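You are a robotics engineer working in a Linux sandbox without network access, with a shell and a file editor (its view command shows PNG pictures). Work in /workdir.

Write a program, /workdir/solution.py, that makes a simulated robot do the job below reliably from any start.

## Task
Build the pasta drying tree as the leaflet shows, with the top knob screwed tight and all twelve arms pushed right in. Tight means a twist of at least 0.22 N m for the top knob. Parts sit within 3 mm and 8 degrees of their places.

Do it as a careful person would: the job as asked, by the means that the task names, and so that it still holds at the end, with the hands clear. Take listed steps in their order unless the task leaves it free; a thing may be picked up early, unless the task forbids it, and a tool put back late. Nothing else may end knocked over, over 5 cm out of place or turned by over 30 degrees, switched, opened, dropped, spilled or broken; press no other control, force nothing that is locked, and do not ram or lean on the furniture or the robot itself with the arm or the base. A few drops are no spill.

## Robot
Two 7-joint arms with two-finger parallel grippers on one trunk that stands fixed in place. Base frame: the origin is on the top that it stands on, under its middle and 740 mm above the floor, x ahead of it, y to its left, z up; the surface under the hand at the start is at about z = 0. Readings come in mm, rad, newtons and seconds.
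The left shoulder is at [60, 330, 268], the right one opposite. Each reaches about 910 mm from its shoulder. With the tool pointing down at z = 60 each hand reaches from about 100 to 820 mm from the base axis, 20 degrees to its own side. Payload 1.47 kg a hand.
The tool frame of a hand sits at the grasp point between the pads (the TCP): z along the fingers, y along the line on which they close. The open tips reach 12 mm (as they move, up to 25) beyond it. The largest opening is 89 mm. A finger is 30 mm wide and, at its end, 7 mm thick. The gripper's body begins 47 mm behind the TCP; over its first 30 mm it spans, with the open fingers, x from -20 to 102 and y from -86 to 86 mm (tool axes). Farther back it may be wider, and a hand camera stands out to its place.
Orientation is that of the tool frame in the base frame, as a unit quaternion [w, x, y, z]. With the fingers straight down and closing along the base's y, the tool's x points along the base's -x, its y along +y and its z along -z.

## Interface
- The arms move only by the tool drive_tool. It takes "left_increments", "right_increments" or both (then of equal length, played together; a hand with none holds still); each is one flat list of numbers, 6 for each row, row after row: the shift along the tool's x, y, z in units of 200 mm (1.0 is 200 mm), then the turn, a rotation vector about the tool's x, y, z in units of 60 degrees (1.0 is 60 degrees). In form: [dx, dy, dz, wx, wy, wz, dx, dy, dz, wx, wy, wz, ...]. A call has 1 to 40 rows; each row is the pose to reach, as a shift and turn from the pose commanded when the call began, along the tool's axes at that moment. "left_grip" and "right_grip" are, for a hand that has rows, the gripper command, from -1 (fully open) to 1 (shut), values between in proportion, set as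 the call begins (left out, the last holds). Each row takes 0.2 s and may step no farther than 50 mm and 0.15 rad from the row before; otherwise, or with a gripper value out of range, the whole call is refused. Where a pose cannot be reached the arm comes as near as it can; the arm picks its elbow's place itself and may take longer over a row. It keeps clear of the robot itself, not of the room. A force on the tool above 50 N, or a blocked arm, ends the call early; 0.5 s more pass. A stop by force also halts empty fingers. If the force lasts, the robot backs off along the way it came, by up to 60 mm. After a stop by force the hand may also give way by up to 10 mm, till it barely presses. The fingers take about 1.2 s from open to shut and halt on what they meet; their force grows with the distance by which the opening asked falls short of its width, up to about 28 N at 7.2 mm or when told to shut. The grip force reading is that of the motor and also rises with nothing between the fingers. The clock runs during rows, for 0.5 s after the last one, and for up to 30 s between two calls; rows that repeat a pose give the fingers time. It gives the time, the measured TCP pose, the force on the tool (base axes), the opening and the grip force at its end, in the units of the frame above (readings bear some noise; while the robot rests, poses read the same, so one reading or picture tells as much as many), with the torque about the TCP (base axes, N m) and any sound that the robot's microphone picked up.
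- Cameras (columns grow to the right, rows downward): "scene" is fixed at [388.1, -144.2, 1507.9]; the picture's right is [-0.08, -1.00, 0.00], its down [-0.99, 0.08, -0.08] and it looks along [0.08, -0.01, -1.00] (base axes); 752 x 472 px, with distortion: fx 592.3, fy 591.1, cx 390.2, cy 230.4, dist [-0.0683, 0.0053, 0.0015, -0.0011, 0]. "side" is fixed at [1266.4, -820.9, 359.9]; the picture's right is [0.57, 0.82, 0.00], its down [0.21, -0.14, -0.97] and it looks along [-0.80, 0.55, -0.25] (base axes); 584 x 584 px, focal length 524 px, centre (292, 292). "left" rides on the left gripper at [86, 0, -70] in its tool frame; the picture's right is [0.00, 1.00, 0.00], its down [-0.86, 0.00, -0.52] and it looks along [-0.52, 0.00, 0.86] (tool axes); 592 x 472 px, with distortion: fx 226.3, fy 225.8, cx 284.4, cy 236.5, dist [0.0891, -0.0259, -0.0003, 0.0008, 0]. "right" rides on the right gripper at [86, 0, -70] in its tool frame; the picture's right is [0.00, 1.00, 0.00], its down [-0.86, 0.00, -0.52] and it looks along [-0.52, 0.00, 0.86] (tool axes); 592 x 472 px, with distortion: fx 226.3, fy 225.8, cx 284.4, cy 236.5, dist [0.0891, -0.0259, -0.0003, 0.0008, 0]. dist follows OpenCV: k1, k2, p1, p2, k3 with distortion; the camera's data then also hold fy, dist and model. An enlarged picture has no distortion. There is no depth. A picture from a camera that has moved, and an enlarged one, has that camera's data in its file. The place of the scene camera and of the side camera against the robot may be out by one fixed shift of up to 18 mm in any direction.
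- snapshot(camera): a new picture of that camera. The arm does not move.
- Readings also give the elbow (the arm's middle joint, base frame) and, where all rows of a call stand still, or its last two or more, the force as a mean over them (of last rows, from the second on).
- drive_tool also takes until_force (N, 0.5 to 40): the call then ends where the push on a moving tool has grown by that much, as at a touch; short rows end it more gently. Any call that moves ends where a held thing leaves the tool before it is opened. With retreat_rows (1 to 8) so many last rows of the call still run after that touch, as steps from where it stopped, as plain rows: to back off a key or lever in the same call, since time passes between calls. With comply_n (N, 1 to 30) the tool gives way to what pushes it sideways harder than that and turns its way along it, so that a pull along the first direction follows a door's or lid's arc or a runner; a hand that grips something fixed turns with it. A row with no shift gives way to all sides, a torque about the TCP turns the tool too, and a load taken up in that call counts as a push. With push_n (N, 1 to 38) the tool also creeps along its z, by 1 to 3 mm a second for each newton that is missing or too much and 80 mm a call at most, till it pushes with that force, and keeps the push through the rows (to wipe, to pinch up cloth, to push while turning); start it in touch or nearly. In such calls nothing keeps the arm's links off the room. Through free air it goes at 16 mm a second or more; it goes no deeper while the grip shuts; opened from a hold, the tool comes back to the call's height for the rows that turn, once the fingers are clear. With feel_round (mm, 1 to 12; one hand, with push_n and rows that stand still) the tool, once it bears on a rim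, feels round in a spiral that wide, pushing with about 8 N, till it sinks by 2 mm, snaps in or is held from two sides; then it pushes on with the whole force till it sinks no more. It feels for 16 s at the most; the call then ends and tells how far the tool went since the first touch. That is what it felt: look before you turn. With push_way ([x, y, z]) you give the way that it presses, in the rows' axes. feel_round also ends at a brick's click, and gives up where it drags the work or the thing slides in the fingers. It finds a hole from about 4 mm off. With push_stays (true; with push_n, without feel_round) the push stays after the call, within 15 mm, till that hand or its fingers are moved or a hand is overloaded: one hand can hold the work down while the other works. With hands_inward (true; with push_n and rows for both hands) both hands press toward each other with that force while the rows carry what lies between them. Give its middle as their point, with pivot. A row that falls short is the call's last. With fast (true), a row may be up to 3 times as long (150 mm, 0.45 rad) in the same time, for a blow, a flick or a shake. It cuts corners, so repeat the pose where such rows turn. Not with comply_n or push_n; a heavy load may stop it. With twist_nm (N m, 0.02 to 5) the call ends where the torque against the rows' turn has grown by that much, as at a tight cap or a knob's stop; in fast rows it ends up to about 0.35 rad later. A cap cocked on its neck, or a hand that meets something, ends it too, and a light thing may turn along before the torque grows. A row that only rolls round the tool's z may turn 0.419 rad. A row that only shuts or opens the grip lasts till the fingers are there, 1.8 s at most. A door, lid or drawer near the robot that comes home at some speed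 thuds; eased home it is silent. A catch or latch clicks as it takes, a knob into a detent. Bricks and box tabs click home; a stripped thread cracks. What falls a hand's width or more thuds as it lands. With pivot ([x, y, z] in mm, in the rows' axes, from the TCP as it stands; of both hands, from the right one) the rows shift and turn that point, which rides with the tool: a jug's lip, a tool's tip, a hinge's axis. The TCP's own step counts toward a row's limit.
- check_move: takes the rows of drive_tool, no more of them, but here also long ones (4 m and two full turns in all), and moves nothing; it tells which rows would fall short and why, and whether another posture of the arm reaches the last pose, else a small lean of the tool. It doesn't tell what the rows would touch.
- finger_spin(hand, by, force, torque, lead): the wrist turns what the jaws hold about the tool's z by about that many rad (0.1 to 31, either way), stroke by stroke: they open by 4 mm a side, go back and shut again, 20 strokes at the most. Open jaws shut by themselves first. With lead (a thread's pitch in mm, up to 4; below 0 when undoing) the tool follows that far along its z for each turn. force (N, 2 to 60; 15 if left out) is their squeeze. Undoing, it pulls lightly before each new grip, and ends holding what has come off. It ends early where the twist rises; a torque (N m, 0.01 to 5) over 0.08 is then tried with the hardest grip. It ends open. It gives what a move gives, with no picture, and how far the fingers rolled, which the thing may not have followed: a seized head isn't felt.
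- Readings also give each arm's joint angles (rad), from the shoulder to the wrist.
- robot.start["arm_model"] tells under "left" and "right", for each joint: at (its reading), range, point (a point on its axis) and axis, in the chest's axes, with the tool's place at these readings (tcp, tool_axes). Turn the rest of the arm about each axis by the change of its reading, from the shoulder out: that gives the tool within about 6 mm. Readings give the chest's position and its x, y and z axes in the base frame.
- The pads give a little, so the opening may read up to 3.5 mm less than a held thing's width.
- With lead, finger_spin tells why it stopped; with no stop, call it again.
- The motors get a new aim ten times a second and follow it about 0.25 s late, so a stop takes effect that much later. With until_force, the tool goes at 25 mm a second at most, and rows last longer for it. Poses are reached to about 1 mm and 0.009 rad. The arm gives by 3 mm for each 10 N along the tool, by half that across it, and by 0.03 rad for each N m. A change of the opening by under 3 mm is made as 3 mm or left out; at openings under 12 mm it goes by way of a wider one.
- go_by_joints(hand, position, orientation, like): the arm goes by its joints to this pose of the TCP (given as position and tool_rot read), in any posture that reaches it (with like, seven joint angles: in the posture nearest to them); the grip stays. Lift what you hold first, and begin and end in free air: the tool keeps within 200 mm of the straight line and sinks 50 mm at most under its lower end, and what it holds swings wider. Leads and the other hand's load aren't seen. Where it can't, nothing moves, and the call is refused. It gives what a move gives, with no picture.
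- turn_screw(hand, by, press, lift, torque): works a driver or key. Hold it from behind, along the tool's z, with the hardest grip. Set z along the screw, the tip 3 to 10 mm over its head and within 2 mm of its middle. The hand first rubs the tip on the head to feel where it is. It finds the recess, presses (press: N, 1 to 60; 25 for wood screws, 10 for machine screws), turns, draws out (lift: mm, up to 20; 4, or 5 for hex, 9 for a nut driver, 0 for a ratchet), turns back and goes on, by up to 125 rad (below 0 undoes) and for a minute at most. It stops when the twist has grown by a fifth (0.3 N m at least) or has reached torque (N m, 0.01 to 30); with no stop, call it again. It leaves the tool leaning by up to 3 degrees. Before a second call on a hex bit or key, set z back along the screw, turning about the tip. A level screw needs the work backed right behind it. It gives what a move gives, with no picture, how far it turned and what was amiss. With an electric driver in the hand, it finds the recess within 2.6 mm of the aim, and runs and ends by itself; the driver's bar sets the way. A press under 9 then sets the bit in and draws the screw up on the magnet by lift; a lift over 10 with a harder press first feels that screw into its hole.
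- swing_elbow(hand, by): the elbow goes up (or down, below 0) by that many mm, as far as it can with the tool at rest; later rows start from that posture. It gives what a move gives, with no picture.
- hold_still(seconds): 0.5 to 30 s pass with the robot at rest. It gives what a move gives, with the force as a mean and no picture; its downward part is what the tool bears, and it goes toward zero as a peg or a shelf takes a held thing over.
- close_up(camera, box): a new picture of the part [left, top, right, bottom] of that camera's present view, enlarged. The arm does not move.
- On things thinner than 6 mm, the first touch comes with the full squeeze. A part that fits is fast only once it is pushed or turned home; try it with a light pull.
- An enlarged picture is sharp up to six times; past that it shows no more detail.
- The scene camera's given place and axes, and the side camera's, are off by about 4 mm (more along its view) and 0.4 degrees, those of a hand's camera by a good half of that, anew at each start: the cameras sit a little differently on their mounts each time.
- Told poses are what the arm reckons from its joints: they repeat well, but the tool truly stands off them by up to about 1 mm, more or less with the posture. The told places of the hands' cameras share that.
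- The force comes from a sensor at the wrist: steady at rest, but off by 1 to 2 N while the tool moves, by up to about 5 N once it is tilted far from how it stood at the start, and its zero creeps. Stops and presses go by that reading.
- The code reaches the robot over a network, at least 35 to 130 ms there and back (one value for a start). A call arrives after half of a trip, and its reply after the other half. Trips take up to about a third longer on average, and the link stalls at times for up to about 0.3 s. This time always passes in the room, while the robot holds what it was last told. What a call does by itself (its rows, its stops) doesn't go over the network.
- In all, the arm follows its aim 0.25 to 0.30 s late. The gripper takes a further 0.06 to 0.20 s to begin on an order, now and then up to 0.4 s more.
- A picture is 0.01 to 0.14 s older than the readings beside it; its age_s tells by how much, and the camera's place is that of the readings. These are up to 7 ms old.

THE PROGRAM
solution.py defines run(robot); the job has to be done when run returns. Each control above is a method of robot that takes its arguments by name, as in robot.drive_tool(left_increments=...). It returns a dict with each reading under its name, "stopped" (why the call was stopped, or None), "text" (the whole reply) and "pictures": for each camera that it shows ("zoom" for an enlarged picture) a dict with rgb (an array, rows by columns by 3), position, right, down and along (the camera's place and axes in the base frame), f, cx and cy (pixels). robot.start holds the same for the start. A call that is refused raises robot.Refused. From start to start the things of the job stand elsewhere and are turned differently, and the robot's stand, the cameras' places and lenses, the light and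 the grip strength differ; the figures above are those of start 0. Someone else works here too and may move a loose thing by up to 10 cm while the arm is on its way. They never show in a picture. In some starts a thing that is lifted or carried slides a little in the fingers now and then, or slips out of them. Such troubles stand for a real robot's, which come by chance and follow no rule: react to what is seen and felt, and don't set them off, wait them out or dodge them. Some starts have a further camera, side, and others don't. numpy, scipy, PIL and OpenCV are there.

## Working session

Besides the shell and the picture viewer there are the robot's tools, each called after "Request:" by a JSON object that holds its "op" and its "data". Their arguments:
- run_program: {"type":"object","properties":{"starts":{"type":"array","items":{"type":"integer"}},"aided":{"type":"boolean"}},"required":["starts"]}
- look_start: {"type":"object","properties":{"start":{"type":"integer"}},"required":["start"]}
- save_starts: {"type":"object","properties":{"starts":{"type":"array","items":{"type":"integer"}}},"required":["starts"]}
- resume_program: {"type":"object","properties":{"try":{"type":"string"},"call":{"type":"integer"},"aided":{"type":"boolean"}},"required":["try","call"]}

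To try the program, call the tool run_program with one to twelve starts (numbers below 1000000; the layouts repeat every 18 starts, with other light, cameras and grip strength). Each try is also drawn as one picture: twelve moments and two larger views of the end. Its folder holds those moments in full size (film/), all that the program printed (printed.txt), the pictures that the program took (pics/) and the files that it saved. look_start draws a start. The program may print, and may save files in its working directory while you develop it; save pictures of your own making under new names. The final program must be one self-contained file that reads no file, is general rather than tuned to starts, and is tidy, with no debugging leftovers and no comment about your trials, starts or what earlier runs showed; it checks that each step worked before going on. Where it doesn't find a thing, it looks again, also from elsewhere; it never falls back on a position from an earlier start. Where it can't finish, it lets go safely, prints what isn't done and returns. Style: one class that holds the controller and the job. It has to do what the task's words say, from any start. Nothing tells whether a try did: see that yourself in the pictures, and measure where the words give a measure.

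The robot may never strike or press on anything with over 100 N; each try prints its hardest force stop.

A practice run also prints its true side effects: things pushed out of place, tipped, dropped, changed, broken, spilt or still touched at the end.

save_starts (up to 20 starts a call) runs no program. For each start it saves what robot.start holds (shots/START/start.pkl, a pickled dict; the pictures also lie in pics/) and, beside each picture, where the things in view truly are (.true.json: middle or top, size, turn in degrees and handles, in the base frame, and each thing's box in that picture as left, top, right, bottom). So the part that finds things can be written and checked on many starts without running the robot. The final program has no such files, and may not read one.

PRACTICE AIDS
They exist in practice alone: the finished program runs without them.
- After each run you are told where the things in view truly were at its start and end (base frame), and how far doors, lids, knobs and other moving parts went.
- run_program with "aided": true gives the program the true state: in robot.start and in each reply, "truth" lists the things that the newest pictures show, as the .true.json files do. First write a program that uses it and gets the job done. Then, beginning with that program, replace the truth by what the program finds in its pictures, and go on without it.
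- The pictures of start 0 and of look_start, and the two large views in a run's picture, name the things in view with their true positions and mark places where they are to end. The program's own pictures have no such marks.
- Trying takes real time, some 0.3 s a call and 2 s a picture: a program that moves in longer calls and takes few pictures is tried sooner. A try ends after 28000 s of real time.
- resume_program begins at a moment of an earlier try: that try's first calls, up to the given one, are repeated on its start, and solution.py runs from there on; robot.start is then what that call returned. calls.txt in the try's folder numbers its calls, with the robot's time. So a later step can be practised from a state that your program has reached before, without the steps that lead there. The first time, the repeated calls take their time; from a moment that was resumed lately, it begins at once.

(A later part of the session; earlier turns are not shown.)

```bash
cd /workdir; cat src/e_see.py src/b_parts.py src/z_dev.py
```

```text
    # ----- seeing

    def picture(self, hand, points=None):
        """A picture by a hand's camera: a whole one, or one enlarged around some points."""
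        if points is None:
            picture = self.lens[hand] = self.call('snapshot', camera=hand)['pictures'][hand]
        else:
            at = pixels(dict(self.lens[hand], eye=self.tool(hand) @ self.mount[hand]), points)
            size = np.array(self.lens[hand]['rgb'].shape[1::-1])
            half = np.clip(np.ptp(at, axis=0) / 2 + 14, 42, size / 2)
            centre = np.clip((at.max(0) + at.min(0)) / 2, half, size - half)
            box = np.rint(np.r_[centre - half, centre + half]).tolist()
            picture = self.call('close_up', camera=hand, box=box)['pictures']['zoom']
        half, tip = self.opening(hand) / 2, fingertip(self.opening(hand))
        fingers = np.array([(x, side * y, z, r) for side in (1, -1) for x, y, z, r in
                            [(x, half + 7, tip - back, 8.5) for x in (-7, 7) for back in range(4, 46, 6)]
                            + [(0, half + 18, tip - 52, 20), (0, half / 2 + 46, -48, 22)]])
        fingers[:, :3] = put(self.tool(hand), fingers[:, :3])
        arms = [self.as_capsules(h, self.joints(h))[:21 if h == hand else None, 3:] for h in HANDS]
        return dict(picture, eye=self.tool(hand) @ self.mount.get(hand, CAMERA), blockers=np.vstack([fingers, beads(MAST), *arms]),
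                    log=np.log(cv2.GaussianBlur(np.float32(picture['rgb']), (0, 0), .7) + 25))

    def calibrate(self, hand):
        """Finds the camera's place on the hand from where it shows the open fingers."""
        pictures = [dict(self.picture(hand), eye=CAMERA, blockers=np.zeros((0, 4)))]
        x, share = fit(lambda x: [(FINGERS, shift(*x), picture) for picture in pictures], [2.5] * 3)
        self.log('calibrate', hand, x, share)  #D
        self.mount[hand] = shift(*-x) @ CAMERA
        if share.mean() < .7:
            self.rise([hand], 40)
            raise RuntimeError(f'the {hand} camera does not show the fingers clearly')

    def chart(self, hand, end):
        """Takes two pictures, here and at the pose end, and adds what they show to the map of the room."""
        first = self.picture(hand)
        self.move({hand: end})
        if np.linalg.norm(self.tool(hand)[:3, 3] - end[:3, 3]) < 30:
            points = stereo(first, self.picture(hand))[::2]
            if self.tree is not None:
                points = points[np.linalg.norm((points - self.tree[:3, 3])[:, :2], axis=1) > 210]
            self.cloud = np.vstack([self.cloud, points])
        for h in HANDS:
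            for x, y, _, radius in np.vstack([self.as_capsules(h, self.joints(h))[8:, 3:], np.r_[SHOULDER[h], 130]]):
                self.known |= np.hypot(MAP[..., 0] - x, MAP[..., 1] - y) < radius + 15
        self.update_map()

    def update_map(self):
        heights = height_map(self.cloud, self.known)
        self.room = MAP_CELL * ndimage.distance_transform_edt(heights[..., None] <= np.arange(MAP_SHAPE[2]) * MAP_CELL)
        self.table = hull(level_cells(self.cloud, 0, 12, 1)) & (heights == 0) & (MAP[..., 0] > -250)

    def take_up_view(self, target, need):
        """Brings a hand's camera high over a place, to see much of what is needed. Returns the hand and its two poses."""
        wanted = (need > .1 * need.max()) & (np.linalg.norm(MAP - target, axis=2) < 160)
        blockers, options = np.vstack([beads(MAST), beads(self.standing())]), []
        for hand in (hand for hand in HANDS if not self.held[hand]):
            inward = unit((SHOULDER[hand] + (350, 0, 0) - target) * (1, 1, 0))
            for aside, height in ((0, 600), (130, 560), (260, 520)):
                eye = target + aside * inward + height * UP
                hidden = need[wanted] @ ~unblocked(eye, MAP[wanted], blockers) / (need[wanted].sum() + 1e-9)
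                for side in self.random.random() + np.arange(8) * 45 * DEG:
                    T = turn(*np.cross(-UP, unit(target - eye))) @ downward((0, 0, 0), side, 13 * DEG)
                    T = shift(*(eye - put(T, CAMERA[:3, 3]))) @ T
                    poses = [T @ shift(y=-90), T]
                    options.append((self.effort(hand, poses, floors=[330] * 2) + aside / 110 + 6 * hidden, hand, eye, poses))
        for hand in sorted(HANDS, key=lambda h: min([option[0] for option in options if option[1] == h], default=np.inf)):
            cost, _, eye, poses = min((option for option in options if option[1] == hand), key=lambda option: option[0],
                                      default=(np.inf,) * 4)
            self.log('glance', target, hand, cost)  #D
            if cost < np.inf:
                cone = [np.r_[target, target + (eye - target) * part, radius] for part, radius in ((.3, 200), (.9, 60))]
                if self.try_reach(hand, poses, cone, floors=[330] * 2):
                    return hand, poses
        return None, None

    def glance(self, need):
        """Looks down on the place where a look is needed most, and notes the parts and the bare table there."""
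        blurred = ndimage.gaussian_filter(need, 11)
        target = MAP[np.unravel_index(np.argmax(blurred), need.shape)]
        hand, poses = self.take_up_view(target, need)
        self.unseen[np.linalg.norm(MAP - target, axis=2) < 130] *= .4
        if not hand:
            return
        if self.opening(hand) < 85:
            self.grip([hand], 90)
        self.chart(hand, poses[1])
        corners = [(x, y, 100) for x in (-72, 72) for y in (-95, 8)]
        picture = self.picture(hand, put(self.tool(hand) @ self.mount[hand], corners))
        picture['blockers'] = np.vstack([picture['blockers'], beads(self.standing())])
        names = [name for name in LOOKS if name not in self.fitted and (name != 'foot' or self.tree is None)]
        found = find_parts(picture, names, target, 420)
        self.log('  found', [(name, round(share, 2)) for name, _, share in found])  #D
        for name, T, share in found:
            resting = [0, .5, 1] if self.setbacks < 2 else [.5]
            if self.table[cells_under(put(T, np.outer(resting, UP) * length(name)))].all():
                self.note(name, T, share - .5 * (1 - unit(picture['eye'][:3, 3] - middle(name, T))[2]))
        seen = in_sight(picture, MAP) & (unit(MAP - picture['eye'][:3, 3])[..., 2] < -.75)
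        self.unseen *= 1 - .9 * ndimage.uniform_filter(np.float32(ndimage.binary_erosion(seen, iterations=4)), 9)
        if (seen & self.table).sum() > 100:
            self.bare = np.where(seen, (self.bare + np.where(plain_cells(picture, seen & self.table), 1, -1)).clip(-2, 2), self.bare)

    def note(self, name, T, certainty):
        """Keeps a part in mind, unless a surer sighting contradicts it."""
        def clashes(other, S, _):
            if other == name != 'arm':
                return True
            core = np.linspace(*put(T, np.outer([.25, .75], UP) * length(name)), 9)
            return np.median(distance_from((other, S), core * (1, 1, 0))) < 9

        certainty -= .2 * sum(name == other and np.linalg.norm(at - middle(name, T)) < 15 for other, at in self.phantoms)
        rivals = [part for part in self.loose if clashes(*part)]
        if certainty > 0 and all(part[2] <= certainty for part in rivals):
            self.forget(*rivals)
            self.loose.append((name, T, certainty))

    def forget(self, *parts):
        self.loose = [part for part in self.loose if not any(part is gone for gone in parts)]

    def suspect(self, place, radius):
        """Makes the next search begin around a place."""
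        self.unseen = np.maximum(self.unseen, .2 + 40 * (np.linalg.norm((MAP - place)[..., :2], axis=2) < radius))

    def lacking(self, name, sure):
        """How many parts of a kind are neither in use nor known with more than some certainty."""
        known = sum(part[0] == name and part[2] > sure for part in self.loose)
        known += sum(load[0] == name for load in self.held.values() if load)
        return (12 - len(self.arms) if name == 'arm' else 1) - known

    def examine_arms(self):
        """Looks closely at the arms that were sighted on their own, the likeliest first, till all twelve are known."""
        for part in sorted((part for part in self.loose if part[0] == 'arm' and part[2] <= 1), key=lambda part: -part[2]):
            if self.lacking('arm', 1) <= 0:
                self.forget(part)
                continue
            cost, hand, grip = self.best_take(part, True)
            if cost < np.inf:
                with suppress(RuntimeError):
                    self.hover(hand, part, grip)

    def search(self, names, looks, sure=0.):
        """Looks over the table till all parts of some kinds are known; tells whether they are.

        It looks first near the other parts, and where something lies that is not accounted for."""
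        within = np.min([np.linalg.norm((MAP - SHOULDER[hand])[..., :2], axis=2) for hand in HANDS], 0)
        within = (within < 800) & (within > 110) & (capsule_gaps(MAP, MAST[:1]) > 10)
        for look in range(looks + 1):
            if 'arm' in names and (look == looks or self.lacking('arm', 0) <= 0):
                self.examine_arms()
            if all(self.lacking(name, 1 if name == 'arm' else sure) <= 0 for name in names):
                return True
            if look < looks:
                known = np.vstack([self.standing(), *(capsule(*part[:2]) for part in self.loose if part[2] > .5), MAST[0]])
                gaps = capsule_gaps(MAP, known * (1, 1, 0, 1, 1, 0, 1))
                chance = (.1 + np.exp(-(gaps / 280) ** 2)) * np.where((self.bare > 0) | (gaps < 12), .1, 1)
                self.glance(self.unseen * chance * self.table * within)
        return False

    def find(self, name):
        if not (self.search([name], 5, .55) or self.search([name], 4)):
            raise RuntimeError(f'the {name} is nowhere to be seen')
        return next(part for part in self.loose if part[0] == name)

    def measure(self, hand, part):
        """Looks closely at a loose part under the hand and returns what is now known of it."""
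        def fitted(guess, sigma):
            x, share = fit(lambda x: [(SHAPES[name], lying(name, guess, x), picture)], sigma)
            T = lying(name, guess, x)
            return share[0] - .4 * (not looks_like(picture, name, T, name in RODS)), T

        name, T, certainty = part
        around = [rim(bulk(name)[2] + 8, False, 8)[0] + z * UP for z in (-8, length(name) + 8)]
        picture = self.picture(hand, put(T, np.vstack(around)))
        if name in RODS:
            resting = [level(middle(name, T) * (1, 1, 0) + z * UP, T[:3, 2] * (1, 1, 0)) @ shift(z=-length(name) / 2)
                       for z in LOOKS[name][2]]
            resting += [guess @ shift(z=sum(bulk(name)[:2])) @ turn(y=np.pi) for guess in resting if name != 'arm']
            fits = [fitted(guess, [6, 6, .04]) for guess in resting]
            leaning = max((fitted(guess, [4, 4, .03, 5, .05]) for _, guess in fits), key=lambda f: f[0])
            fits += [leaning] * int(leaning[0] > max(f[0] for f in fits) + .08)
        else:
            fits = [fitted(T, [6, 6, .06] if name == 'foot' else [6, 6, .3, 1.2])]
        share, T = max(fits, key=lambda f: f[0])
        self.log('measure', name, middle(name, T), np.degrees([bearing(T[:3, 2 * (name in RODS)]), T[2, 2] * (name in RODS)]), [round(f[0], 2) for f in fits], name in RODS and (round(leaning[0], 2), middle(name, leaning[1])[2].round(1), np.degrees(leaning[1][2, 2]).round(1)), looks_like(picture, name, T, name in RODS))  #D
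        self.draw(picture, [(SHAPES[name], T)])  #D
        self.forget(part)
        if share <= .6:
            if certainty > .5:
                self.suspect(middle(name, part[1]), 130)
            self.phantoms.append((name, middle(name, part[1])))
            raise RuntimeError(f'the {name} is not where it was')
        self.note(name, T, 2.)
        return self.loose[-1]

    def still_holds(self, hand):
        """Makes sure that the fingers still hold their part."""
        name = self.held[hand][0]
        if abs(self.opening(hand) - GRIPS[name][0]) > 4:
            self.held[hand] = None
            self.suspect(self.tool(hand)[:3, 3], 200)
            raise RuntimeError(f'the {name} is not in the {hand} hand as it should be')

    def check_hold(self, hand, also=np.zeros((0, 3))):
        """Measures how the part sits in the fingers, from a picture that also shows some points. Returns the picture."""
        def fitted(sigma, search=True, start=0):
            def moved(x):
                return nudge(np.r_[(start + x)[:5], 0]) @ hold @ turn(z=x[5])

            x, share = fit(lambda x: [(SHAPES[name], tool @ moved(x), picture)], sigma, search)
            return share[0] - .06 * np.any(start), moved(x)

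        self.still_holds(hand)
        name, hold = self.held[hand]
        near = np.vstack([rim(bulk(name)[2] + 3, False, 8)[0] + z * UP for z in (-3, min(length(name), 40))])
        picture, tool = self.picture(hand, np.vstack([put(self.tool(hand) @ hold, near), also])), self.tool(hand)
        firm, wide = fitted([.5, .3, .5, .004, .003, .08]), np.array([4, .6, 4, .015, .06, .1])
        fits = [fitted(wide, False), fitted(wide)]
        while len(fits) < 8 and max(share for share, _ in fits + [firm]) < .8:
            fits.append(fitted(wide, start=self.random.normal(0, 1.8 * wide)))
        slid = max(fits, key=lambda f: f[0])
        # A rod's distance from the camera shows only faintly, so it takes clear signs that it has slid.
        needed = .15 if name in RODS and np.linalg.norm((slid[1] - firm[1])[:3, 3]) < 3 else .04 if name in RODS else -.03
        self.held[hand] = name, (slid if slid[0] > firm[0] + needed else firm)[1]
        self.log('  hold', hand, name, firm[0], slid[0], offset(slid[1] @ inv(hold)) * np.repeat([1, 57.3], 3), 'tip', (slid[1] - hold)[:3, 3], 'SLID' * bool(slid[0] > firm[0] + needed))  #D
        self.draw(picture, [(SHAPES[name], tool @ self.held[hand][1])])  #D
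        return picture

    def locate(self, hand, picture, shapes, frame, sigma):
        """Corrects a frame by a picture of the shapes that stand in it; sigma is for its shift and its turn.

        Returns it with the share of the first shape's edges that were found."""
        load = [(SHAPES[self.held[hand][0]], self.tool(hand) @ self.held[hand][1], picture)] if self.held[hand] else []

        def scene(x):
            return [(shape, frame @ nudge(x) @ T, picture) for shape, T in shapes] + load

        x, share = fit(scene, sigma)
        if share[0] < .8:
            wide = fit(scene, np.multiply(sigma, [3, 3, 1, 1, 1, 2.5]))
            x, share = wide if wide[1].sum() > share.sum() + .08 else (x, share)
        self.log('  locate', hand, x[:3], np.degrees(x[3:]), share)  #D
        self.draw(picture, [entry[:2] for entry in scene(x)])  #D
        if share[0] < .45:
            if not self.fitted:
                self.suspect(self.tree[:3, 3], 130)
                self.tree = None
            raise RuntimeError('the tree does not look as it should')
        return frame @ shift(*x[:3]) @ turn(z=x[5]), share[0]

    def stack(self, above, holes=()):
        """The shape of the trunk as far as it is built, from some height up."""
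        solids = [(max(low + SEATS[name][2, 3], above), high + SEATS[name][2, 3], *rest) for name in self.fitted if name != 'wand'
                  for low, high, *rest in SHAPES[name]['solids'] if high + SEATS[name][2, 3] > above]
        return dict(solids=solids, holes=[ARM_HOLES[hole] for hole in holes])


def hole_frame(hole):
    """The frame of an arm's hole on the tree's axis, with z pointing outward. Odd holes are in the lower hub."""
    return level(UP * (223 if hole % 2 else 271), heading(hole * 30 * DEG))


def pair(hole):
    """The two opposite holes that the hands work on together."""
    return {'left': (hole + 6) % 12, 'right': hole}


def rod_grip(along, above, lean):
    """The tool's pose on a rod: over its y side, leaning so that fingers and camera face its leading end."""
    return shift(0, above, along) @ turn(x=90 * DEG + lean) @ turn(z=-90 * DEG)


# Solids are coaxial: low end, high end, radius, fillet, is it a hexagon. Holes: frame, radius, is it a hexagon.
ARM_HOLES = [(hole_frame(hole) @ shift(z=28.9), 5.95, False) for hole in range(12)]
SHAPES = dict(
    foot=dict(solids=[(0, 18, 84.9, 1.4, False), (18, 44, 18.95, 1.6, False)],
              holes=[(shift(z=44), 8.1, True), (shift(62, 0, 44), 5.3, False)]),
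    post=dict(solids=[(0, 25, 7.8, 2, True), (25, 190.4, 14.05, 1.2, False), (190.5, 265, 7, 1.2, True),
                      (265, 275, 3.8, 1, False)]),
    wand=dict(solids=[(0, 148.5, 4.8, 1.1, False), (148.5, 180, 7.9, 2.7, False)]),
    **{name: dict(solids=[(0, 28, 29, 2, False)],
                  holes=[(shift(z=28.1), 7.16, True)] + [(shift(z=-z) @ T, *rest) for T, *rest in ARM_HOLES[odd::2]])
       for name, z, odd in (('cherry', 209, 1), ('walnut', 257, 0))},
    spacer=dict(solids=[(0, 20, 16, 1, False)], holes=[(shift(z=20), 8.5, False)]),
    knob=dict(solids=[(0, 16, 12.9, .4, False), (16, 30.3, 17.75, 1.1, False)]),
    arm=dict(solids=[(0, 150, 6, 1, False)]))
# The places of the trunk's parts in the foot's frame, in the leaflet's order.
SEATS = dict(post=shift(z=19), wand=shift(62, 0, 18), cherry=shift(z=209), spacer=shift(z=237), walnut=shift(z=257),
             knob=shift(z=285))
CUP = dict(solids=[(0, 26.2, 9.3, .1, False)])
# Edges of the open fingers, and the hand camera's usual place, in the tool frame.
FINGER = np.array([[(11.9, 53.2, 14.3), (11.8, 49, 14.2)], [(11.8, 54.5, 12.2), (11.8, 54.6, -1.3)],
                   [(11.9, 55.5, -5.4), (11.9, 55.7, -23.5)], [(10.4, 44.4, 10.1), (-6.9, 44.4, 10)],
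                   [(-12.9, 44.2, 4.6), (-13, 44.2, -22.6)]])
FINGERS = dict(lines=np.vstack([FINGER, FINGER * [1, -1, 1]]))
CAMERA = shift(86, 0, -70) @ turn(y=-31.27 * DEG) @ turn(z=90 * DEG)
RODS = ('post', 'wand', 'arm')
# How each part stands out: weights for lightness, redness and blueness; the contrast; heights of what is spotted;
# how far from its middle or axis the two colours are taken; the least share of its edges that must show.
LOOKS = dict(foot=((.3, -1, 1), .45, [10], (64, 102), .65), cherry=((0, 1, 0), .3, [14], (20, 39), .62),
             wand=((0, 1, 0), .22, [20.5, 7], (0, 11), .62), post=((1, 0, 0), .25, [30.2, 14], (0, 20), .68),
             walnut=((-.6, -.5, 1), .35, [14], (20, 39), .72), arm=((1, 0, 0), .22, [22, 6], (0, 11), .56),
             spacer=((-1, 0, 0), .7, [20], (3, 12), .73), knob=((-.6, -.5, 1), .35, [18], (11, 26), .8))
CLEAR = .74  # an arm of which fewer edges show is faint
RACK_PITCH = 36.4
MAP = np.stack(np.meshgrid(*(MAP_CORNER[i] + MAP_CELL * np.arange(MAP_SHAPE[i]) for i in (0, 1)), 0., indexing='ij'), -1)[:, :, 0]
ARM_GRIP = rod_grip(100, 12, 30 * DEG)
END_PUSH = rod_grip(168, 6, 8 * DEG)  # the narrow side of the shut fingers bears on the arm's outer end
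END_FOR_END = shift(z=150) @ turn(y=np.pi)
FACINGS = np.arange(-165, -14, 15) * DEG  # directions from the tree's axis to the right hand
PITCH = 1.25  # of the knob's thread
HOME = 13.  # from the tree's axis to the inner end of an arm that is right in
RIM = 29.  # from the tree's axis to the mouths of the holes
# Where an arm's tip is tried, across and up from where the camera shows its hole.
TAPS = [(0, 0), (0, 2.3), (0, -2.3), (2, 1.2), (-2, 1.2), (0, 4.6), (2, -1.2), (-2, -1.2), (2, 3.5), (-2, 3.5), (0, -4.6),
        (2, -3.5), (-2, -3.5), (0, 6.9), (4, 0), (-4, 0)]
WIND_UP = 8 * DEG  # how far the trunk's joints twist before the foot turns along
# What the fingers take hold of: its width, their opening before, and the TCP's height on a standing part.
GRIPS = dict(foot=(37.6, 56, 42), post=(28, 46, None), wand=(10, 26, None), cherry=(58, 74, 35), spacer=(32, 48, 28),
             walnut=(58, 74, 30), knob=(35.5, 51, 36), arm=(12, 24, None))


import pickle, time, os, sys, builtins, zipfile, resource


def keep(name, data):
    with zipfile.ZipFile('dump.zip', 'a') as z:
        z.writestr(name, data if isinstance(data, bytes) else pickle.dumps(data))


LOG = open('log.txt', 'w')


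def print(*a, **k):
    builtins.print(*a, **dict(k, file=LOG, flush=True))
    if 'file' not in k:
        builtins.print(*a)


np.set_printoptions(legacy='1.25')
np.set_printoptions(precision=2, suppress=True, linewidth=250)


class Dev(TreeBuilder):
    n = 0

    def call(self, name, **a):
        r = TreeBuilder.call(self, name, **a)
        self.n += 1
        self.truth = r.get('truth')
        extra = [l for l in r['text'].split('\n') if l and not l.startswith(('left_', 'right_', 'chest', 't:', 'left joints', 'right joints', 'head pan', 'stops so far'))]
        if name not in ('snapshot', 'close_up') and (r['stopped'] or extra):
            self.log('  !', name, ' | '.join(e.split('; the commanded')[0] for e in extra)[:200])
        return r

    def log(self, *a):
        print(self.n, round(self.now['t']), *[round(float(v), 2) if isinstance(v, (float, np.floating)) else v for v in a], flush=True, file=LOG)

    def picture(self, hand, points=None):
        p = TreeBuilder.picture(self, hand, points)
        p['n'] = self.n
        if points is not None:
            keep(f'pic{self.n:04d}.pkl', dict({k: v for k, v in p.items() if k != 'log'}, truth=self.truth, hand=hand, tool=self.tool(hand), held=self.held[hand],
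                             tree=self.tree, fitted=list(self.fitted), arms=dict(self.arms), by=sys._getframe(1).f_code.co_name))
        return p

    def draw(self, picture, entries):
        im = picture['rgb'][..., ::-1].copy()
        for shape, T in entries:
            pts = outline(shape, put(inv(T), picture['eye'][:3, 3]))[0]
            for u in pixels(picture, put(T, pts)):
                cv2.circle(im, (int(round(u[0] * 8)), int(round(u[1] * 8))), 6, (0, 255, 0), -1, cv2.LINE_AA, 3)
        self.drawn = getattr(self, 'drawn', 0) + 1
        keep(f'ent{self.n:04d}_{self.drawn % 10}.pkl', entries)
        keep(f'fit{self.n:04d}_{self.drawn % 10}.jpg', cv2.imencode('.jpg', im)[1].tobytes())

    def checkpoint(self, words):
        self.log('==', words, f'cpu {time.process_time():.0f} real {time.time() - self.t0:.0f} mem {resource.getrusage(0).ru_maxrss // 1024}')
        D = {k: v for k, v in self.__dict__.items() if k not in ('robot', 'now', 't0')}
        D['room'] = None
        D['cloud'] = np.int16(np.clip(D['cloud'], -3000, 3000).round())
        D['lens'] = {h: dict(p) for h, p in D['lens'].items()}
        D['now'] = {k: v for k, v in self.now.items() if k != 'pictures'}
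        if self.n != getattr(self, 'kept', None):
            self.kept = self.n
            keep(f'ck{self.n:04d}.pkl', D)
        if STOP and STOP in words:
            raise StopIteration


def run(robot):
    b = Dev(robot)
    b.t0 = time.time()
    if RESUME:
        D = pickle.load(open(RESUME, 'rb'))
        D.pop('now')
        b.__dict__.update(D)
        b.cloud = np.float64(b.cloud)
        if len(b.cloud):
            b.update_map()
    try:
        script(b) if 'script' in globals() else b.build()
    except StopIteration:
        pass
    b.log('end', f'cpu {time.process_time():.0f} real {time.time() - b.t0:.0f}')
```

```bash
cd /workdir; cat src/c_find.py; cat src/b_parts.py | head -5; cat dev/dv.py; cat tmp/ed.py; cat tmp/t59.py
```

```text
def tint(picture, points):
    """Lightness, redness and blueness at some points, as logarithms."""
    red, green, blue = np.moveaxis(sample(picture['log'], pixels(picture, points)), -1, 0)
    return np.stack([green, red - green, blue - green], -1)


def top_view(picture, middle, radius, height):
    """The tints of a level square in cells of 2 mm, which cells are seen well, and the cells' places."""
    span = np.arange(-radius, radius, 2.)
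    places = np.stack([*np.meshgrid(middle[0] + span, middle[1] + span, indexing='ij'), np.full((len(span),) * 2, height)], -1)
    coarse = places[2::4, 2::4]
    seen = in_sight(picture, coarse) & (unit(coarse - picture['eye'][:3, 3])[..., 2] < -.62)
    return tint(picture, places), cv2.resize(np.uint8(seen), (len(span),) * 2, interpolation=cv2.INTER_NEAREST) > 0, places


def peaks(score, least, apart):
    """The highest local maxima of an array, highest first."""
    tops = np.argwhere((score > least) & (score == ndimage.maximum_filter(score, apart)))
    return sorted(map(tuple, tops), key=lambda index: -score[index])[:24]


def spot_rods(feature, seen, width, length, beside):
    """Cells and headings of the bars that stand out to both sides all along their length."""
    size, side = feature.shape[::-1], round(beside / 2)
    best, headings = np.zeros(feature.shape), np.zeros(feature.shape)
    for degrees in range(0, 180, 4):
        M = cv2.getRotationMatrix2D((size[0] / 2, size[1] / 2), 90 - degrees, 1)
        turned = cv2.warpAffine(np.float32(np.dstack([feature, seen])), M, size)
        inner, outer = (cv2.blur(turned[..., 0], (7, n)) for n in (int(width / 8) * 2 + 1, 1))
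        ridge = inner - np.maximum(np.roll(outer, side, 0), np.roll(outer, -side, 0))
        score = cv2.blur(np.tanh(1.5 * ridge) * turned[..., 1], (int(length / 4) * 2 + 1, 1))
        score = cv2.warpAffine(score, M, size, flags=cv2.WARP_INVERSE_MAP | cv2.INTER_LINEAR)
        headings[score > best] = degrees * DEG
        best = np.maximum(best, score)
    return [(cell, headings[cell]) for cell in peaks(ndimage.gaussian_filter(best, .7), .4, 9)]


def spot_discs(feature, seen, radii):
    """Cells in the middle of the discs that stand out nearly all round."""
    smooth = cv2.GaussianBlur(feature, (0, 0), .7 + radii[0] / 16)
    inner, outer = (np.array([np.roll(smooth, np.rint(heading(k * 30 * DEG)[:2] * r / 2).astype(int), (0, 1))
                              for k in range(12)]) for r in radii)
    return [(cell, 0.) for cell in peaks(np.sort(inner - outer, 0)[1:7].mean(0) * seen, .4, int(radii[1]))]


def bulk(name):
    """The two ends and the radius of a part's largest piece."""
    return max(SHAPES[name]['solids'], key=lambda solid: (solid[1] - solid[0]) * solid[2] ** 2)[:3]


def length(name):
    return SHAPES[name]['solids'][-1][1]


def middle(name, T):
    return put(T, UP * length(name) / 2)



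def short_of(name, T, distance):
    """The tool's pose on its way to take a part at T: rods are neared from above, other parts along the fingers.

    A hand that leans far for an arm comes in at a slant, which keeps it under the arms of the tree."""
    back = 1 if name not in RODS else .65 * (name == 'arm' and T[2, 2] > -.8)
    return shift(z=(1 - back) * distance) @ T @ shift(z=-back * distance)


def capsule(name, T):
    """A capsule that roughly covers a part."""
    return np.r_[put(T, [4 * UP, (length(name) - 4) * UP]).ravel(), max(solid[2] for solid in SHAPES[name]['solids'])]


def envelope(tree, hubs):
    """Capsules for the whole trunk and for the circles on which the arms of so many hubs end."""
    rims = [put(tree, rim(158, False, 12)[0] + z * UP) for z in (223, 271)[:hubs]]
    return np.vstack([capsule(name, tree @ SEATS[name]) for name in SEATS]
                     + [np.c_[ring, np.roll(ring, 1, 0), np.full(12, 8)] for ring in rims])


def distance_from(part, places):
    """How far some places on the table are from a loose part."""
    return capsule_gaps(places, capsule(*part[:2])[None] * (1, 1, 0, 1, 1, 0, 1))


def cover(name):
    """Balls that cover a part, as rows of centre and radius."""
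    if name == 'foot':
        return np.c_[rim(70, False, 18)[0] + 9 * UP, np.full(18, 17)]
    return np.array([(0, 0, z, radius + 2) for low, high, radius, _, _ in SHAPES[name]['solids']
                     for z in np.linspace(low, high, int((high - low) / max(radius, 10)) + 3)[1:-1]])


def lying(name, T, x):
    """Moves a part on the table: across and along, about the vertical and, where x goes on, by height and pitch."""
    x, half = np.r_[x, 0, 0], shift(z=length(name) / 2)
    about = turn(y=x[2]) @ turn(x=x[4]) if name in RODS else turn(z=x[2])
    return shift(*(x[0] * T[:3, 0] + x[1] * np.cross(T[:3, 0], UP) + x[3] * UP)) @ T @ half @ about @ inv(half)


def looks_like(picture, name, T, ends=False):
    """Tells whether a part's colour differs from its surroundings as it should, with wood all round."""
    weights, contrast, _, radii, _ = LOOKS[name]
    low, high, radius = bulk(name)
    if name in RODS:
        high = length(name) if name == 'wand' else high
        rings = [np.linspace((x, 0, low + 4), (x, 0, high - 4), 36) for x in (0, radii[1], -radii[1])]
    else:
        rings = [rim(r, False, 36)[0] + UP * high for r in radii]
    far = rim(length(name) / 2 + 20 if name in RODS else radius + 22, False, 36)[0]
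    points = np.array([put(T, ring) for ring in rings] + [far + middle(name, T)])
    tints, seen = tint(picture, points), in_sight(picture, points)
    shown = seen[:-1].all(0)
    if shown.mean() < .4 or not seen[-1].any() or np.percentile((tints[-1] @ (0, 1, -1))[seen[-1]], 65) < .25:
        return False
    if name in RODS and np.median((tints[0] @ (0, 1, -1))[shown]) < .25:
        return False
    step = ((tints[0] - tints[1:-1]) @ weights).mean(0)[shown] / contrast
    return np.percentile(step, 40) > .55 and (not ends or min(step[:3].mean(), step[-3:].mean()) > .2)


def rate_arms(sightings, eye):
    """Arms seen side by side lie in a rack, and their certainty goes above 1. A faint one on its own is doubtful."""
    def neighbours(A, B):
        across, _, along = np.abs(put(inv(A), middle('arm', B)) - 75 * UP)
        return np.abs(across - RACK_PITCH * np.array([1, 2])).min() < 4 and along < 12 and abs(A[:3, 2] @ B[:3, 0]) < .05

    raised = [(shift(*(middle('arm', T) - eye) * (T[2, 3] - 22) / (eye[2] - T[2, 3])) @ T, share) for _, T, share in sightings]
    return [('arm', A, share + .9) if any(neighbours(A, B) and max(share, other) > CLEAR for B, other in raised)
            else ('arm', T, share - .4 * (share < CLEAR)) for (_, T, share), (A, _) in zip(sightings, raised)]


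def find_parts(picture, names, centre, radius):
    """Lists name, pose and certainty of the loose parts that a picture shows, around a point."""
    tints, seen, places = top_view(picture, centre, radius, 20.)
    eye, found = picture['eye'][:3, 3], []
    for name in (name for name in LOOKS if name in names):
        weights, contrast, heights, radii, least = LOOKS[name]
        low, high, size = bulk(name)
        feature = np.float32(tints @ weights) / contrast
        spots = spot_rods(feature, seen, 2 * size, high - low, radii[1]) if name in RODS else spot_discs(feature, seen, radii)
        for cell, angle in spots:
            taken = np.array([capsule(other, T) for other, T, share in found if other != 'arm' or share > CLEAR])
            if len(taken) and capsule_gaps(places[cell][None], taken) < 4:
                continue
            guesses = []
            for height in heights:
                at = eye + (places[cell] - eye) * (eye[2] - height) / (eye[2] - 20)
                ways = (1,) if name == 'arm' else (1, -1)
                guesses += [level(at, way * heading(angle)) @ shift(z=-(low + high) / 2) for way in ways
                            ] if name in RODS else [shift(*at[:2])]
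            if name == 'foot':
                ring = put(guesses[0], rim(62, False, 72)[0] + 36 * UP)
                yellow = ndimage.uniform_filter1d(-tint(picture, ring[None])[0, :, 2], 3, mode='wrap')
                guesses = [guesses[0] @ turn(z=(np.argmax(yellow) + .5) * 5 * DEG)]
            fits = []
            for guess in (guess for guess in guesses if looks_like(picture, name, guess)):
                sigma = [2.2, 7, .04] if name in RODS else [5, 5, .05 if name == 'foot' else .3]
                x, share = fit(lambda x: [(SHAPES[name], lying(name, guess, x), picture)], sigma)
                T = lying(name, guess, x)
                fits += [(share[0], T)] * bool(looks_like(picture, name, T, name in RODS))
            share, T = max(fits, key=lambda f: f[0], default=(0, None))
            if share > least:
                around = outline(SHAPES[name], put(inv(T), eye))[0]
                shown = in_sight(picture, put(T, np.vstack([around, UP * [[-8], [length(name) + 8]]]))).mean()
                if shown > (.999 if name in RODS + ('foot',) else .6):
                    found.append((name, T, share - .6 * (1 - shown)))
    return [part for part in found if part[0] != 'arm'] + rate_arms([part for part in found if part[0] == 'arm'], eye)


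def hole_frame(hole):
    """The frame of an arm's hole on the tree's axis, with z pointing outward. Odd holes are in the lower hub."""
    return level(UP * (223 if hole % 2 else 271), heading(hole * 30 * DEG))
"""offline helpers"""
import sys,pickle,glob,json,time
import numpy as np, cv2
np.set_printoptions(precision=2,suppress=True,linewidth=220)
def load(*files):
    g={}
    for f in files: exec(compile(open('/workdir/src/'+f).read(),f,'exec'),g)
    return g
def truth(s):
    T={}
    for f in glob.glob(f'/workdir/shots/{s%18}/pics/*.true.json'):
        for t in json.load(open(f))['things']: T[(t['name'],tuple(t['centre']))]=t
    return list(T.values())
def pictures(g,s,kind=None):
    """survey pictures of run 013 with calibrated mounts"""
    from types import SimpleNamespace as NS
    G=NS(**g); D=pickle.load(open(f'/workdir/runs/013_start{s}/survey.pkl','rb')); out=[]; M={}
    fb=np.array([(x,sd*51,z,9) for x in(-6,6) for sd in(1,-1) for z in range(-22,14,6)]+[(0,sd*y,z,r) for sd in(1,-1) for y,z,r in((58,-32,20),(70,-48,22))],float)
    for d in D:
        p=d['p']; p['log']=np.log(cv2.GaussianBlur(p['rgb'].astype(np.float32),(0,0),.7)+25); h=d['h']
        if h not in M:
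            q=dict(p,eye=G.CAMERA,blockers=np.zeros((0,4))); x,_=G.fit(lambda x:[(G.FINGERS,G.shift(*x),q)],[2,2,2]); M[h]=G.shift(*-x)@G.CAMERA
        u,_,v=np.linalg.svd(np.c_[p['right'],p['down'],p['along']]); p['told']=G.pose(p['position'],u@v)
        p['eye']=d['T']@M[h]; B=[np.c_[G.put(d['T'],fb[:,:3]),fb[:,3]]]
        for k in G.HANDS:
            t=G.ARM_BALLS*[1,1,G.MIRROR[k][0],1,1]
            t=t[t[:,0]<7] if k==h else np.vstack([t,[(7,0,50,-15,30),(7,0,-50,-15,30)]])
            P,R=G.link_frames(k,d['q'][k]); l=t[:,0].astype(int); B.append(np.c_[P[0,l]+np.einsum('kij,kj->ki',R[0,l],t[:,1:4]),t[:,4]])
        B+=[np.linspace(m[[0,1,2,6]],m[3:],n) for m,n in zip(G.MAST,(2,4,14,5))]
        p['blockers']=np.vstack(B); p['kind']=d['kind']; p['h']=h
        if kind in(None,d['kind']): out.append(p)
    return out
def true_parts(g,s):
    from types import SimpleNamespace as NS
    G=NS(**g); out=[]
    for t in truth(s):
        n=t['name']; c=np.array(t['centre']); a=t['yaw']*G.DEG
        if 'arm' in n: u=G.heading(a); out.append(('arm',G.level(c-75*u,u)))
        elif 'post' in n or 'wand' in n: u=G.heading(a+np.pi/2); out.append((n.split()[1],G.level(c-t['size'][2]/2*u,u)))
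        else: out.append(('foot' if 'foot' in n else 'spacer' if 'spacer' in n else n.split()[0],G.shift(c[0],c[1],0)@G.turn(z=a-(30*G.DEG if 'foot' in n else 0))))
    return out
STARTS=[18,19,20,21,22,23,24,25,26,27,28,35]
ALL='a_head.py b_geom.py b_parts.py c_vision.py c_find.py c_room.py'.split()
def builder(ck):
    """an offline builder from a checkpoint"""
    from types import SimpleNamespace as NS
    g={}; src=''.join(open(f'/workdir/src/{n}.py').read() for n in 'a_head b_geom b_parts c_vision c_find c_room d_robot e_see f_job g_arms h_main'.split())
    exec(compile(src,'all','exec'),g)
    D=pickle.load(open(ck,'rb')); b=g['TreeBuilder'](NS(start=D['now'])); b.__dict__.update(D)
    b.cloud=np.float64(b.cloud)
    for k in ('known','bare','unseen'):
        a=getattr(b,k); a=a*2 if k=='bare' and a.dtype==bool else a; setattr(b,k,np.pad(a,[(0,n-m) for n,m in zip(g['MAP_SHAPE'],a.shape)]))
    if len(b.cloud): b.update_map()
    b.log=lambda *a: print(*a); b.draw=lambda *a: None
    return b,NS(**g)
def dumps(pattern):
    for f in sorted(glob.glob('/workdir/runs/'+pattern)):
        p=pickle.load(open(f,'rb')); p['file']=f; p['log']=np.log(cv2.GaussianBlur(p['rgb'].astype(np.float32),(0,0),.7)+25)
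        import os
        e=sorted(glob.glob(f.replace('/pic','/ent')[:-4]+'*'),key=os.path.getmtime); p['ents']=[pickle.load(open(x,'rb')) for x in e]; p['ent']=p['ents'][-1] if e else None
        yield p
def sub(f,a,b):
    f='/workdir/src/'+f.replace('.py','')+'.py'; s=open(f).read(); assert s.count(a)==1,(f,s.count(a),a); open(f,'w').write(s.replace(a,b))
def method(f,name,new):
    """replaces a def (method or function) by new text"""
    import re
    f='/workdir/src/'+f.replace('.py','')+'.py'; s=open(f).read()
    m=re.search(r'^( *)def '+name+r'\(',s,re.M); assert m,name
    e=re.compile(r'\n\n+(?='+(' {0,%d}'%len(m[1]))+r'\S)').search(s,m.end())
    end=e.start()+1 if e else len(s)
    new=new.strip('\n')
    if new: s=s[:m.start()]+new+'\n'+s[end:]
    else: s=s[:m.start()-1]+s[end:]
    open(f,'w').write(s)
import sys; sys.path.insert(0,'/workdir/dev')
from dv import *
b,G=builder('/workdir/tmp/mockck107.pkl')
for hand in G.HANDS:
    q=b.joints(hand); print(hand,q,b.tool(hand)[:3,3],G.link_frames(hand,q)[0][0,3])
    other=b.as_capsules(G.OTHER[hand],b.joints(G.OTHER[hand]))
    print(b.clearance(hand,[q],b.standing(),other,45))
    centres,radii=b.balls(hand,q)
    cells=((centres[:,5:]-G.MAP_CORNER)/10).reshape(-1,3).T
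    print('room',(G.ndimage.map_coordinates(b.room,cells,order=1,mode='nearest')-radii[5:]).round())
    print('tree',(G.capsule_gaps(centres[:,4:],b.standing())-radii[4:]).round())
other=b.as_capsules('left',b.joints('left'))
for goal in ([-0.38,0.26,-0.04,2.13,0.01,0.75,-1.27],[0.39,0.38,-0.84,2.12,0.4,0.8,-1.54],[-2.43,-0.7,1.89,2.08,0.81,0.99,-1.82]):
    print(b.clearance('right',np.linspace(b.joints('right'),goal,15),b.standing(),other,45).round())
    print(b.clearance('right',np.linspace(b.joints('right'),goal,15),b.standing()[:0],other,45).round())
```

```bash
cd /workdir; cat src/b_geom.py; cat dev/mock.py
```

```text
def unit(v):
    v = np.asarray(v, float)
    return v / (np.linalg.norm(v, axis=-1, keepdims=True) + 1e-12)


def pose(p=(0, 0, 0), R=None):
    T = np.eye(4)
    T[:3, 3] = p
    if R is not None:
        T[:3, :3] = R
    return T


def shift(x=0., y=0., z=0.):
    return pose((x, y, z))


def turn(x=0., y=0., z=0.):
    return pose(R=Rotation.from_rotvec((x, y, z)).as_matrix())


def nudge(v):
    """The pose of a shift v[:3] and a rotation vector v[3:]."""
    return shift(*v[:3]) @ turn(*v[3:6])


def offset(T):
    """The shift and the rotation vector of a pose."""
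    return np.r_[T[:3, 3], Rotation.from_matrix(T[:3, :3]).as_rotvec()]


def inv(T):
    return pose(-T[:3, :3].T @ T[:3, 3], T[:3, :3].T)


def put(T, points):
    return np.asarray(points, float) @ T[:3, :3].T + T[:3, 3]


def heading(angle):
    return np.array([np.cos(angle), np.sin(angle), 0.])


def bearing(v):
    return np.arctan2(v[1], v[0])


def wrap(angle, period=2 * np.pi):
    return (angle + period / 2) % period - period / 2


def level(origin, axis):
    """The frame of a rod that starts at origin and runs along axis, with y upward."""
    z = unit(axis)
    x = unit(np.cross(UP, z))
    return pose(origin, np.c_[x, np.cross(z, x), z])


def downward(p, camera_side, lean=0.):
    """A tool pose at p with the fingers down, then leaning toward the side that the camera is on."""
    return pose(p) @ turn(z=camera_side) @ turn(x=np.pi) @ turn(y=lean)


def capsule_gaps(points, capsules):
    """The distance from each point to the nearest of the capsules."""
    a, d = capsules[:, :3], capsules[:, 3:6] - capsules[:, :3]
    length2 = (d * d).sum(1) + 1e-9
    along = points @ d.T - (a * d).sum(1)
    t = np.clip(along / length2, 0, 1)
    square = (points * points).sum(-1)[..., None] - 2 * points @ a.T + (a * a).sum(1) + t * (t * length2 - 2 * along)
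    return (np.sqrt(np.maximum(square, 0)) - capsules[:, 6]).min(-1)


def rotations(angles, axis):
    i, j = (axis + 1) % 3, (axis + 2) % 3
    R = np.zeros((len(angles), 3, 3))
    R[:, axis, axis] = 1
    R[:, i, i] = R[:, j, j] = np.cos(angles)
    R[:, j, i] = np.sin(angles)
    R[:, i, j] = -R[:, j, i]
    return R


def link_frames(hand, Q):
    """Origins and axes of the seven links and the tool, for each row of joint angles."""
    Q = np.atleast_2d(Q) * MIRROR[hand]
    P, R = np.zeros((len(Q), 8, 3)), np.zeros((len(Q), 8, 3, 3))
    p, axes = SHOULDER[hand], np.eye(3)
    for j in range(8):
        p = p + axes @ LINKS[j]
        axes = axes @ (rotations(Q[:, j], 2 - j % 2) if j < 7 else np.diag([-1., -1, 1]))
        P[:, j], R[:, j] = p, axes
    return P, R


def tool_pose(hand, q):
    P, R = link_frames(hand, q)
    return pose(P[0, 7], R[0, 7])


def jacobians(hand, P, R):
    axes = np.stack([R[:, j, :, 2 - j % 2] for j in range(7)], 1) * MIRROR[hand][:, None]
    return np.concatenate([np.cross(axes, P[:, 7:] - P[:, :7]), axes], 2).transpose(0, 2, 1)


def solve_joints(hand, T, samples=90):
    """All postures that put the tool at T, for evenly spaced angles of the last joint."""
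    q7 = np.linspace(LOWEST[6], HIGHEST[6], samples)
    R6 = T[:3, :3] @ rotations(np.pi - q7, 2)
    wrist = T[:3, 3] - LINKS[7, 2] * T[:3, 2] - R6 @ LINKS[6] - SHOULDER[hand]
    reach = np.linalg.norm(wrist, axis=1)
    upper, fore = np.linalg.norm(LINKS[3:5], axis=1)
    bend = (reach ** 2 - upper ** 2 - fore ** 2) / (2 * upper * fore)
    ok = np.abs(bend) < 1
    q7, R6, u = q7[ok], R6[ok], unit(wrist[ok])
    q4 = np.arccos(bend[ok]) + np.arctan2(np.abs(LINKS[3:5, 0]), LINKS[3:5, 2]).sum()
    R4 = rotations(q4, 1)
    u0 = unit(LINKS[3] + R4 @ LINKS[4])
    v0 = np.cross([0, 1, 0], u0)
    along = (R6[:, :, 1] * u).sum(1)
    across = R6[:, :, 1] - along[:, None] * u
    swivel = -(R4[:, :, 2] * u0).sum(1) * along / ((R4[:, :, 2] * v0).sum(1) * np.linalg.norm(across, axis=1) + 1e-12)
    ok = np.abs(swivel) < 1
    q4, q7, R4, R6, u, u0, v0, across, swivel = (a[ok] for a in (q4, q7, R4, R6, u, u0, v0, unit(across), swivel))
    found = []
    for side in (1, -1):
        v = swivel[:, None] * across + side * np.sqrt(1 - swivel[:, None] ** 2) * np.cross(u, across)
        R3 = np.stack([u, v, np.cross(u, v)], 2) @ np.stack([u0, v0, np.cross(u0, v0)], 1)
        M = (R3 @ R4).transpose(0, 2, 1) @ R6
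        q5, q6 = np.arctan2(-M[:, 0, 1], M[:, 1, 1]), np.arctan2(-M[:, 2, 0], M[:, 2, 2])
        for s in (1, -1):
            found.append(np.c_[np.arctan2(s * R3[:, 1, 2], s * R3[:, 0, 2]), s * np.arccos(np.clip(R3[:, 2, 2], -1, 1)),
                               np.arctan2(s * R3[:, 2, 1], -s * R3[:, 2, 0]), q4, q5, q6, q7])
    Q = np.vstack(found)
    return Q[((Q > LOWEST) & (Q < HIGHEST)).all(1)] * MIRROR[hand]


def follow(hand, Q, T):
    """Carries postures on to the tool pose T with the least joint motion; also tells which got there."""
    weights = np.array([1, 1, 1, 200, 200, 200.])
    for _ in range(12):
        P, R = link_frames(hand, Q)
        miss = np.c_[T[:3, 3] - P[:, 7], Rotation.from_matrix(T[:3, :3] @ R[:, 7].transpose(0, 2, 1)).as_rotvec()]
        miss *= weights
        there = np.abs(miss).max(1) < 1
        if there.all():
            break
        J = jacobians(hand, P, R) * weights[:, None]
        step = (J.transpose(0, 2, 1) @ np.linalg.solve(J @ J.transpose(0, 2, 1) + 25 * np.eye(6), miss[..., None]))[..., 0]
        Q = Q + step * np.minimum(1, .3 / (np.abs(step).max(1, keepdims=True) + 1e-9))
    return Q, there


def joint_room(Q):
    return np.minimum(Q - LOWEST, HIGHEST - Q)


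def fingertip(width):
    """How far the fingers reach beyond the TCP at some opening."""
    return 24.7 - 12.7 * (width / 89) ** 2


def beads(capsules):
    """Balls along capsules, as rows of centre and radius."""
    return np.vstack([np.zeros((0, 4))] + [np.linspace(c[[0, 1, 2, 6]], c[3:], int(np.linalg.norm(c[3:6] - c[:3]) / c[6]) + 2)
                                           for c in capsules])
"""mock.py ck... : plays the job kinematically from a checkpoint, to test the planning"""
import sys,io,contextlib,traceback; sys.path.insert(0,'/workdir/dev')
from dv import *
from types import SimpleNamespace as NS
def play(ck,verbose):
    b0,G=builder(ck); g=G.fit.__globals__; Base=G.TreeBuilder; lines=[]; bad=[]
    g['fit']=lambda scene,sigma,search=True:(np.zeros(len(sigma)),np.ones(len(scene(np.zeros(len(sigma))))))
    g['looks_like']=lambda *a:True; g['in_sight']=lambda p,x:np.linalg.norm((x-p['eye'][:3,3])[...,:2],axis=-1)<400
    g['plain_cells']=lambda p,t:b.bare>=0
    g['find_parts']=lambda p,names,c,r:[(n,T,.9+.9*(n=='arm' and T[2,3]>19)) for n,T in b.true if n in names and np.linalg.norm(G.middle(n,T)[:2]-c[:2])<330]
    class M(Base):
        n=0
        def log(s,*a): lines.append(' '.join(map(str,(s.n,)+tuple(round(float(v),1) if isinstance(v,(float,np.floating)) else v for v in a))))
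        def draw(s,*a): pass
        def checkpoint(s,w):
            s.log('==',w)
            if s.setbacks==2: pickle.dump({k:v for k,v in s.__dict__.items() if k not in('robot','room')},open(f'/workdir/tmp/mockck{ck.split("start")[1].split("/")[0]}.pkl','wb'))
            if s.setbacks==3 and __import__('os').environ.get('QUICK'): raise KeyboardInterrupt
        def setq(s,h,q):
            T=G.tool_pose(h,q); x,y,z,w=G.Rotation.from_matrix(T[:3,:3]).as_quat()
            s.now.update({h+'_joint angles':q,h+'_position':T[:3,3],h+'_tool_rot':[w,x,y,z],h+'_force':[0,0,0],h+'_torque':[0,0,0]})
        def call(s,name,**a):
            s.n+=1; assert name=='go_by_joints'; s.setq(a['hand'],np.array(a['like'])); return dict(stopped=None)
        def drive(s,rows,width=None,**o):
            s.n+=1; f=sys._getframe(1); ok=True
            while f.f_code.co_name in('move','go','rise','grip','lower','screw','tare','press','bear_down','<genexpr>'): f=f.f_back
            who=f.f_code.co_name
            for h,P in rows.items():
                if width is not None: s.now[h+'_opening']=min(width,89) if width else G.GRIPS[f.f_locals['name']][0] if who=='take' else dict(turn_tree=58,screw_knob=35.5,aim_pair=12,steady_arm=12).get(who,0)
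                for T in P:
                    Q,there=G.follow(h,s.joints(h)[None],T)
                    if not there[0] or G.joint_room(Q).min()<0: bad.append(f'{s.n} {who} {h} unreachable'); ok=False; break
                    s.setq(h,Q[0])
            for h in rows:
                gap=s.clearance(h,[s.joints(h)],s.standing()[6:],s.as_capsules(G.OTHER[h],s.joints(G.OTHER[h])),0,True)[0]
                if __import__('os').environ.get('GAPS'): s.log('   gap',who,h,gap,s.joints(h))
                if gap<-12:
                    c,r=s.balls(h,s.joints(h)); c=c[0]; k=len(G.ARM_BALLS)
                    parts=dict(other=G.capsule_gaps(c,s.as_capsules(G.OTHER[h],s.joints(G.OTHER[h])))-r,mast=G.capsule_gaps(c,G.MAST)-r,room=np.r_[[99]*5,(G.ndimage.map_coordinates(s.room,((c-G.MAP_CORNER)/10).T,order=1,mode='nearest')-r)[5:]])
                    if len(s.standing()[6:]): parts['tree']=(G.capsule_gaps(c,s.standing()[6:])-r)[:k]
                    w=min(parts,key=lambda n:parts[n][4:].min()); m=f'{who} {h} gap {parts[w][4:].min():.0f} {w} ball {4+parts[w][4:].argmin()}'; s.log('BAD',m)
                    if parts[w][4:].min()<-3 and s.n>getattr(s,'last',0)+12: bad.append(f'{s.n} {m}'); s.last=s.n
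            return ok
        def picture(s,h,points=None): return dict(eye=s.tool(h)@G.CAMERA,blockers=np.zeros((0,4)))
        def chart(s,h,end): s.move({h:end})
        def measure(s,h,part):
            s.forget(part); n=part[0]
            near=[T for m,T in s.true if m==n and np.linalg.norm((G.middle(n,T)-G.middle(*part[:2]))[:2])<25] or [part[1]]*(n=='foot')
            if not near: s.suspect(G.middle(*part[:2]),130); raise RuntimeError('not where it was')
            s.note(n,near[0],2.); return s.loose[-1]
        def take(s,h,part,aw):
            s.true=[t for t in s.true if t[1] is not part[1]]; Base.take(s,h,part,aw)
        def put_away(s,*a):
            Base.put_away(s,*a); s.true.append(s.loose[-1][:2]); s.moved+=1
        def face_pair(s,hole):
            Base.face_pair(s,hole); import os
            if os.environ.get('DROP') and len(s.arms) in (2,6,10) and len(s.arms) not in s.drops:
                s.drops.append(len(s.arms)); rng=s.random; h=G.HANDS[int(rng.random()<.5)]
                while True:
                    u=G.heading(rng.uniform(0,6.3)); c=s.tool(h)[:3,3]*(1,1,0)+np.r_[rng.normal(0,60,2),6]; T=G.level(c-75*u,u)
                    if G.capsule_gaps(s.tree[None,:3,3],G.capsule('arm',T)[None])[0]>85: break
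                s.true.append(('arm',T)); s.now[h+'_opening']=0; s.log('DROP',c,np.linalg.norm(c-s.tree[:3,3])); s.still_holds(h)
        def turn_tree(s,a): s.turns+=1; Base.turn_tree(s,a)
        def press(s,frames,holds,force,floor=0):
            if len(frames)==2 and force>0: s.move({h:frames[h]@G.shift(z=0 if force==4 else 11.5)@G.inv(holds[h]) for h in frames})
            return np.full(len(frames),11.5),np.full(len(frames),force)
        def start_thread(s,h): s.screw(h,s.free_roll(h,1)); s.log("rolls",s.free_roll(h,-1)); return True
        def screw_knob(s): s.tight=True; s.let_go(s.holder('knob'),up=60)
    b=M.__new__(M); b.__dict__.update({k:v for k,v in b0.__dict__.items() if k not in('log','draw')}); b.now=dict(b.now)
    b.drops=[]; b.robot=NS(Refused=KeyError); b.dead_ends=[]; b.passing={}; b.moved=b.turns=0; b.setbacks=0
    s=int(ck.split('start')[1].split('/')[0]); b.true=true_parts(g,s)
    for n,T,c in b.loose:
        if not any(m==n and np.linalg.norm((G.middle(n,T)-G.middle(n,S))[:2])<25 for m,S in b.true) and (n=='knob' or (n=='arm' and c>.8 and sum(m==n for m,_ in b.true)<12)): b.true.append((n,T))
    for n,T in b.true:
        if n=="arm" and not any(m==n and np.linalg.norm((G.middle(n,T)-G.middle(n,S))[:2])<15 for m,S,c in b.loose) and sum(m==n for m,S,c in b.loose)<12: b.loose.append((n,T,.9))
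    for i,(n,T) in enumerate(b.true):
        if i>=16 and n=='arm':
            m=G.middle(n,T); nb=any(k=='arm' and S is not T and 28<np.linalg.norm((G.middle(k,S)-m)[:2])<44 and abs(S[:3,2]@T[:3,0])<.06 for k,S in b.true)
            b.true[i]=(n,G.shift(z=(22 if nb else 6)-T[2,3])@T)
    def conv(n,T,c):
        if n!='arm': return n,T,c
        near=[S for m,S in b.true if m==n and np.linalg.norm((G.middle(n,T)-G.middle(n,S))[:2])<20]
        return (n,near[0],1.8) if near and near[0][2,3]>19 and c<2 else (n,T,c)
    b.loose=[conv(*p) for p in b.loose]; b.ready=False
    for i,(n,T) in enumerate(b.true):
        if n in('post','wand'):
            S=[S for m,S,c in b.loose if m==n]
            if S and S[0][:3,2]@T[:3,2]<0: b.true[i]=(n,T@G.shift(z=G.length(n))@G.turn(y=np.pi))
    g['print']=lambda *a: (lines.append(' '.join(a)),bad.append(' '.join(a)))
    t=time.process_time()
    try: b.build()
    except BaseException: bad.append(traceback.format_exc()[-900:])
    open(f'/workdir/tmp/mock{s}.txt','w').write('\n'.join(lines)+'\n')
    print(s,'layout',s%18,'site',None if b.tree is None else b.tree[:2,3].round(),'calls',b.n,'moved',b.moved,'turns',b.turns,'noroute',sum('no route' in l for l in lines),'cpu',round(time.process_time()-t),'|','; '.join(bad[:8] if len(bad)<9 else bad[:7]+bad[-1:]),flush=True)
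if __name__=='__main__':
    for ck in sys.argv[1:]: play(ck,0)
```

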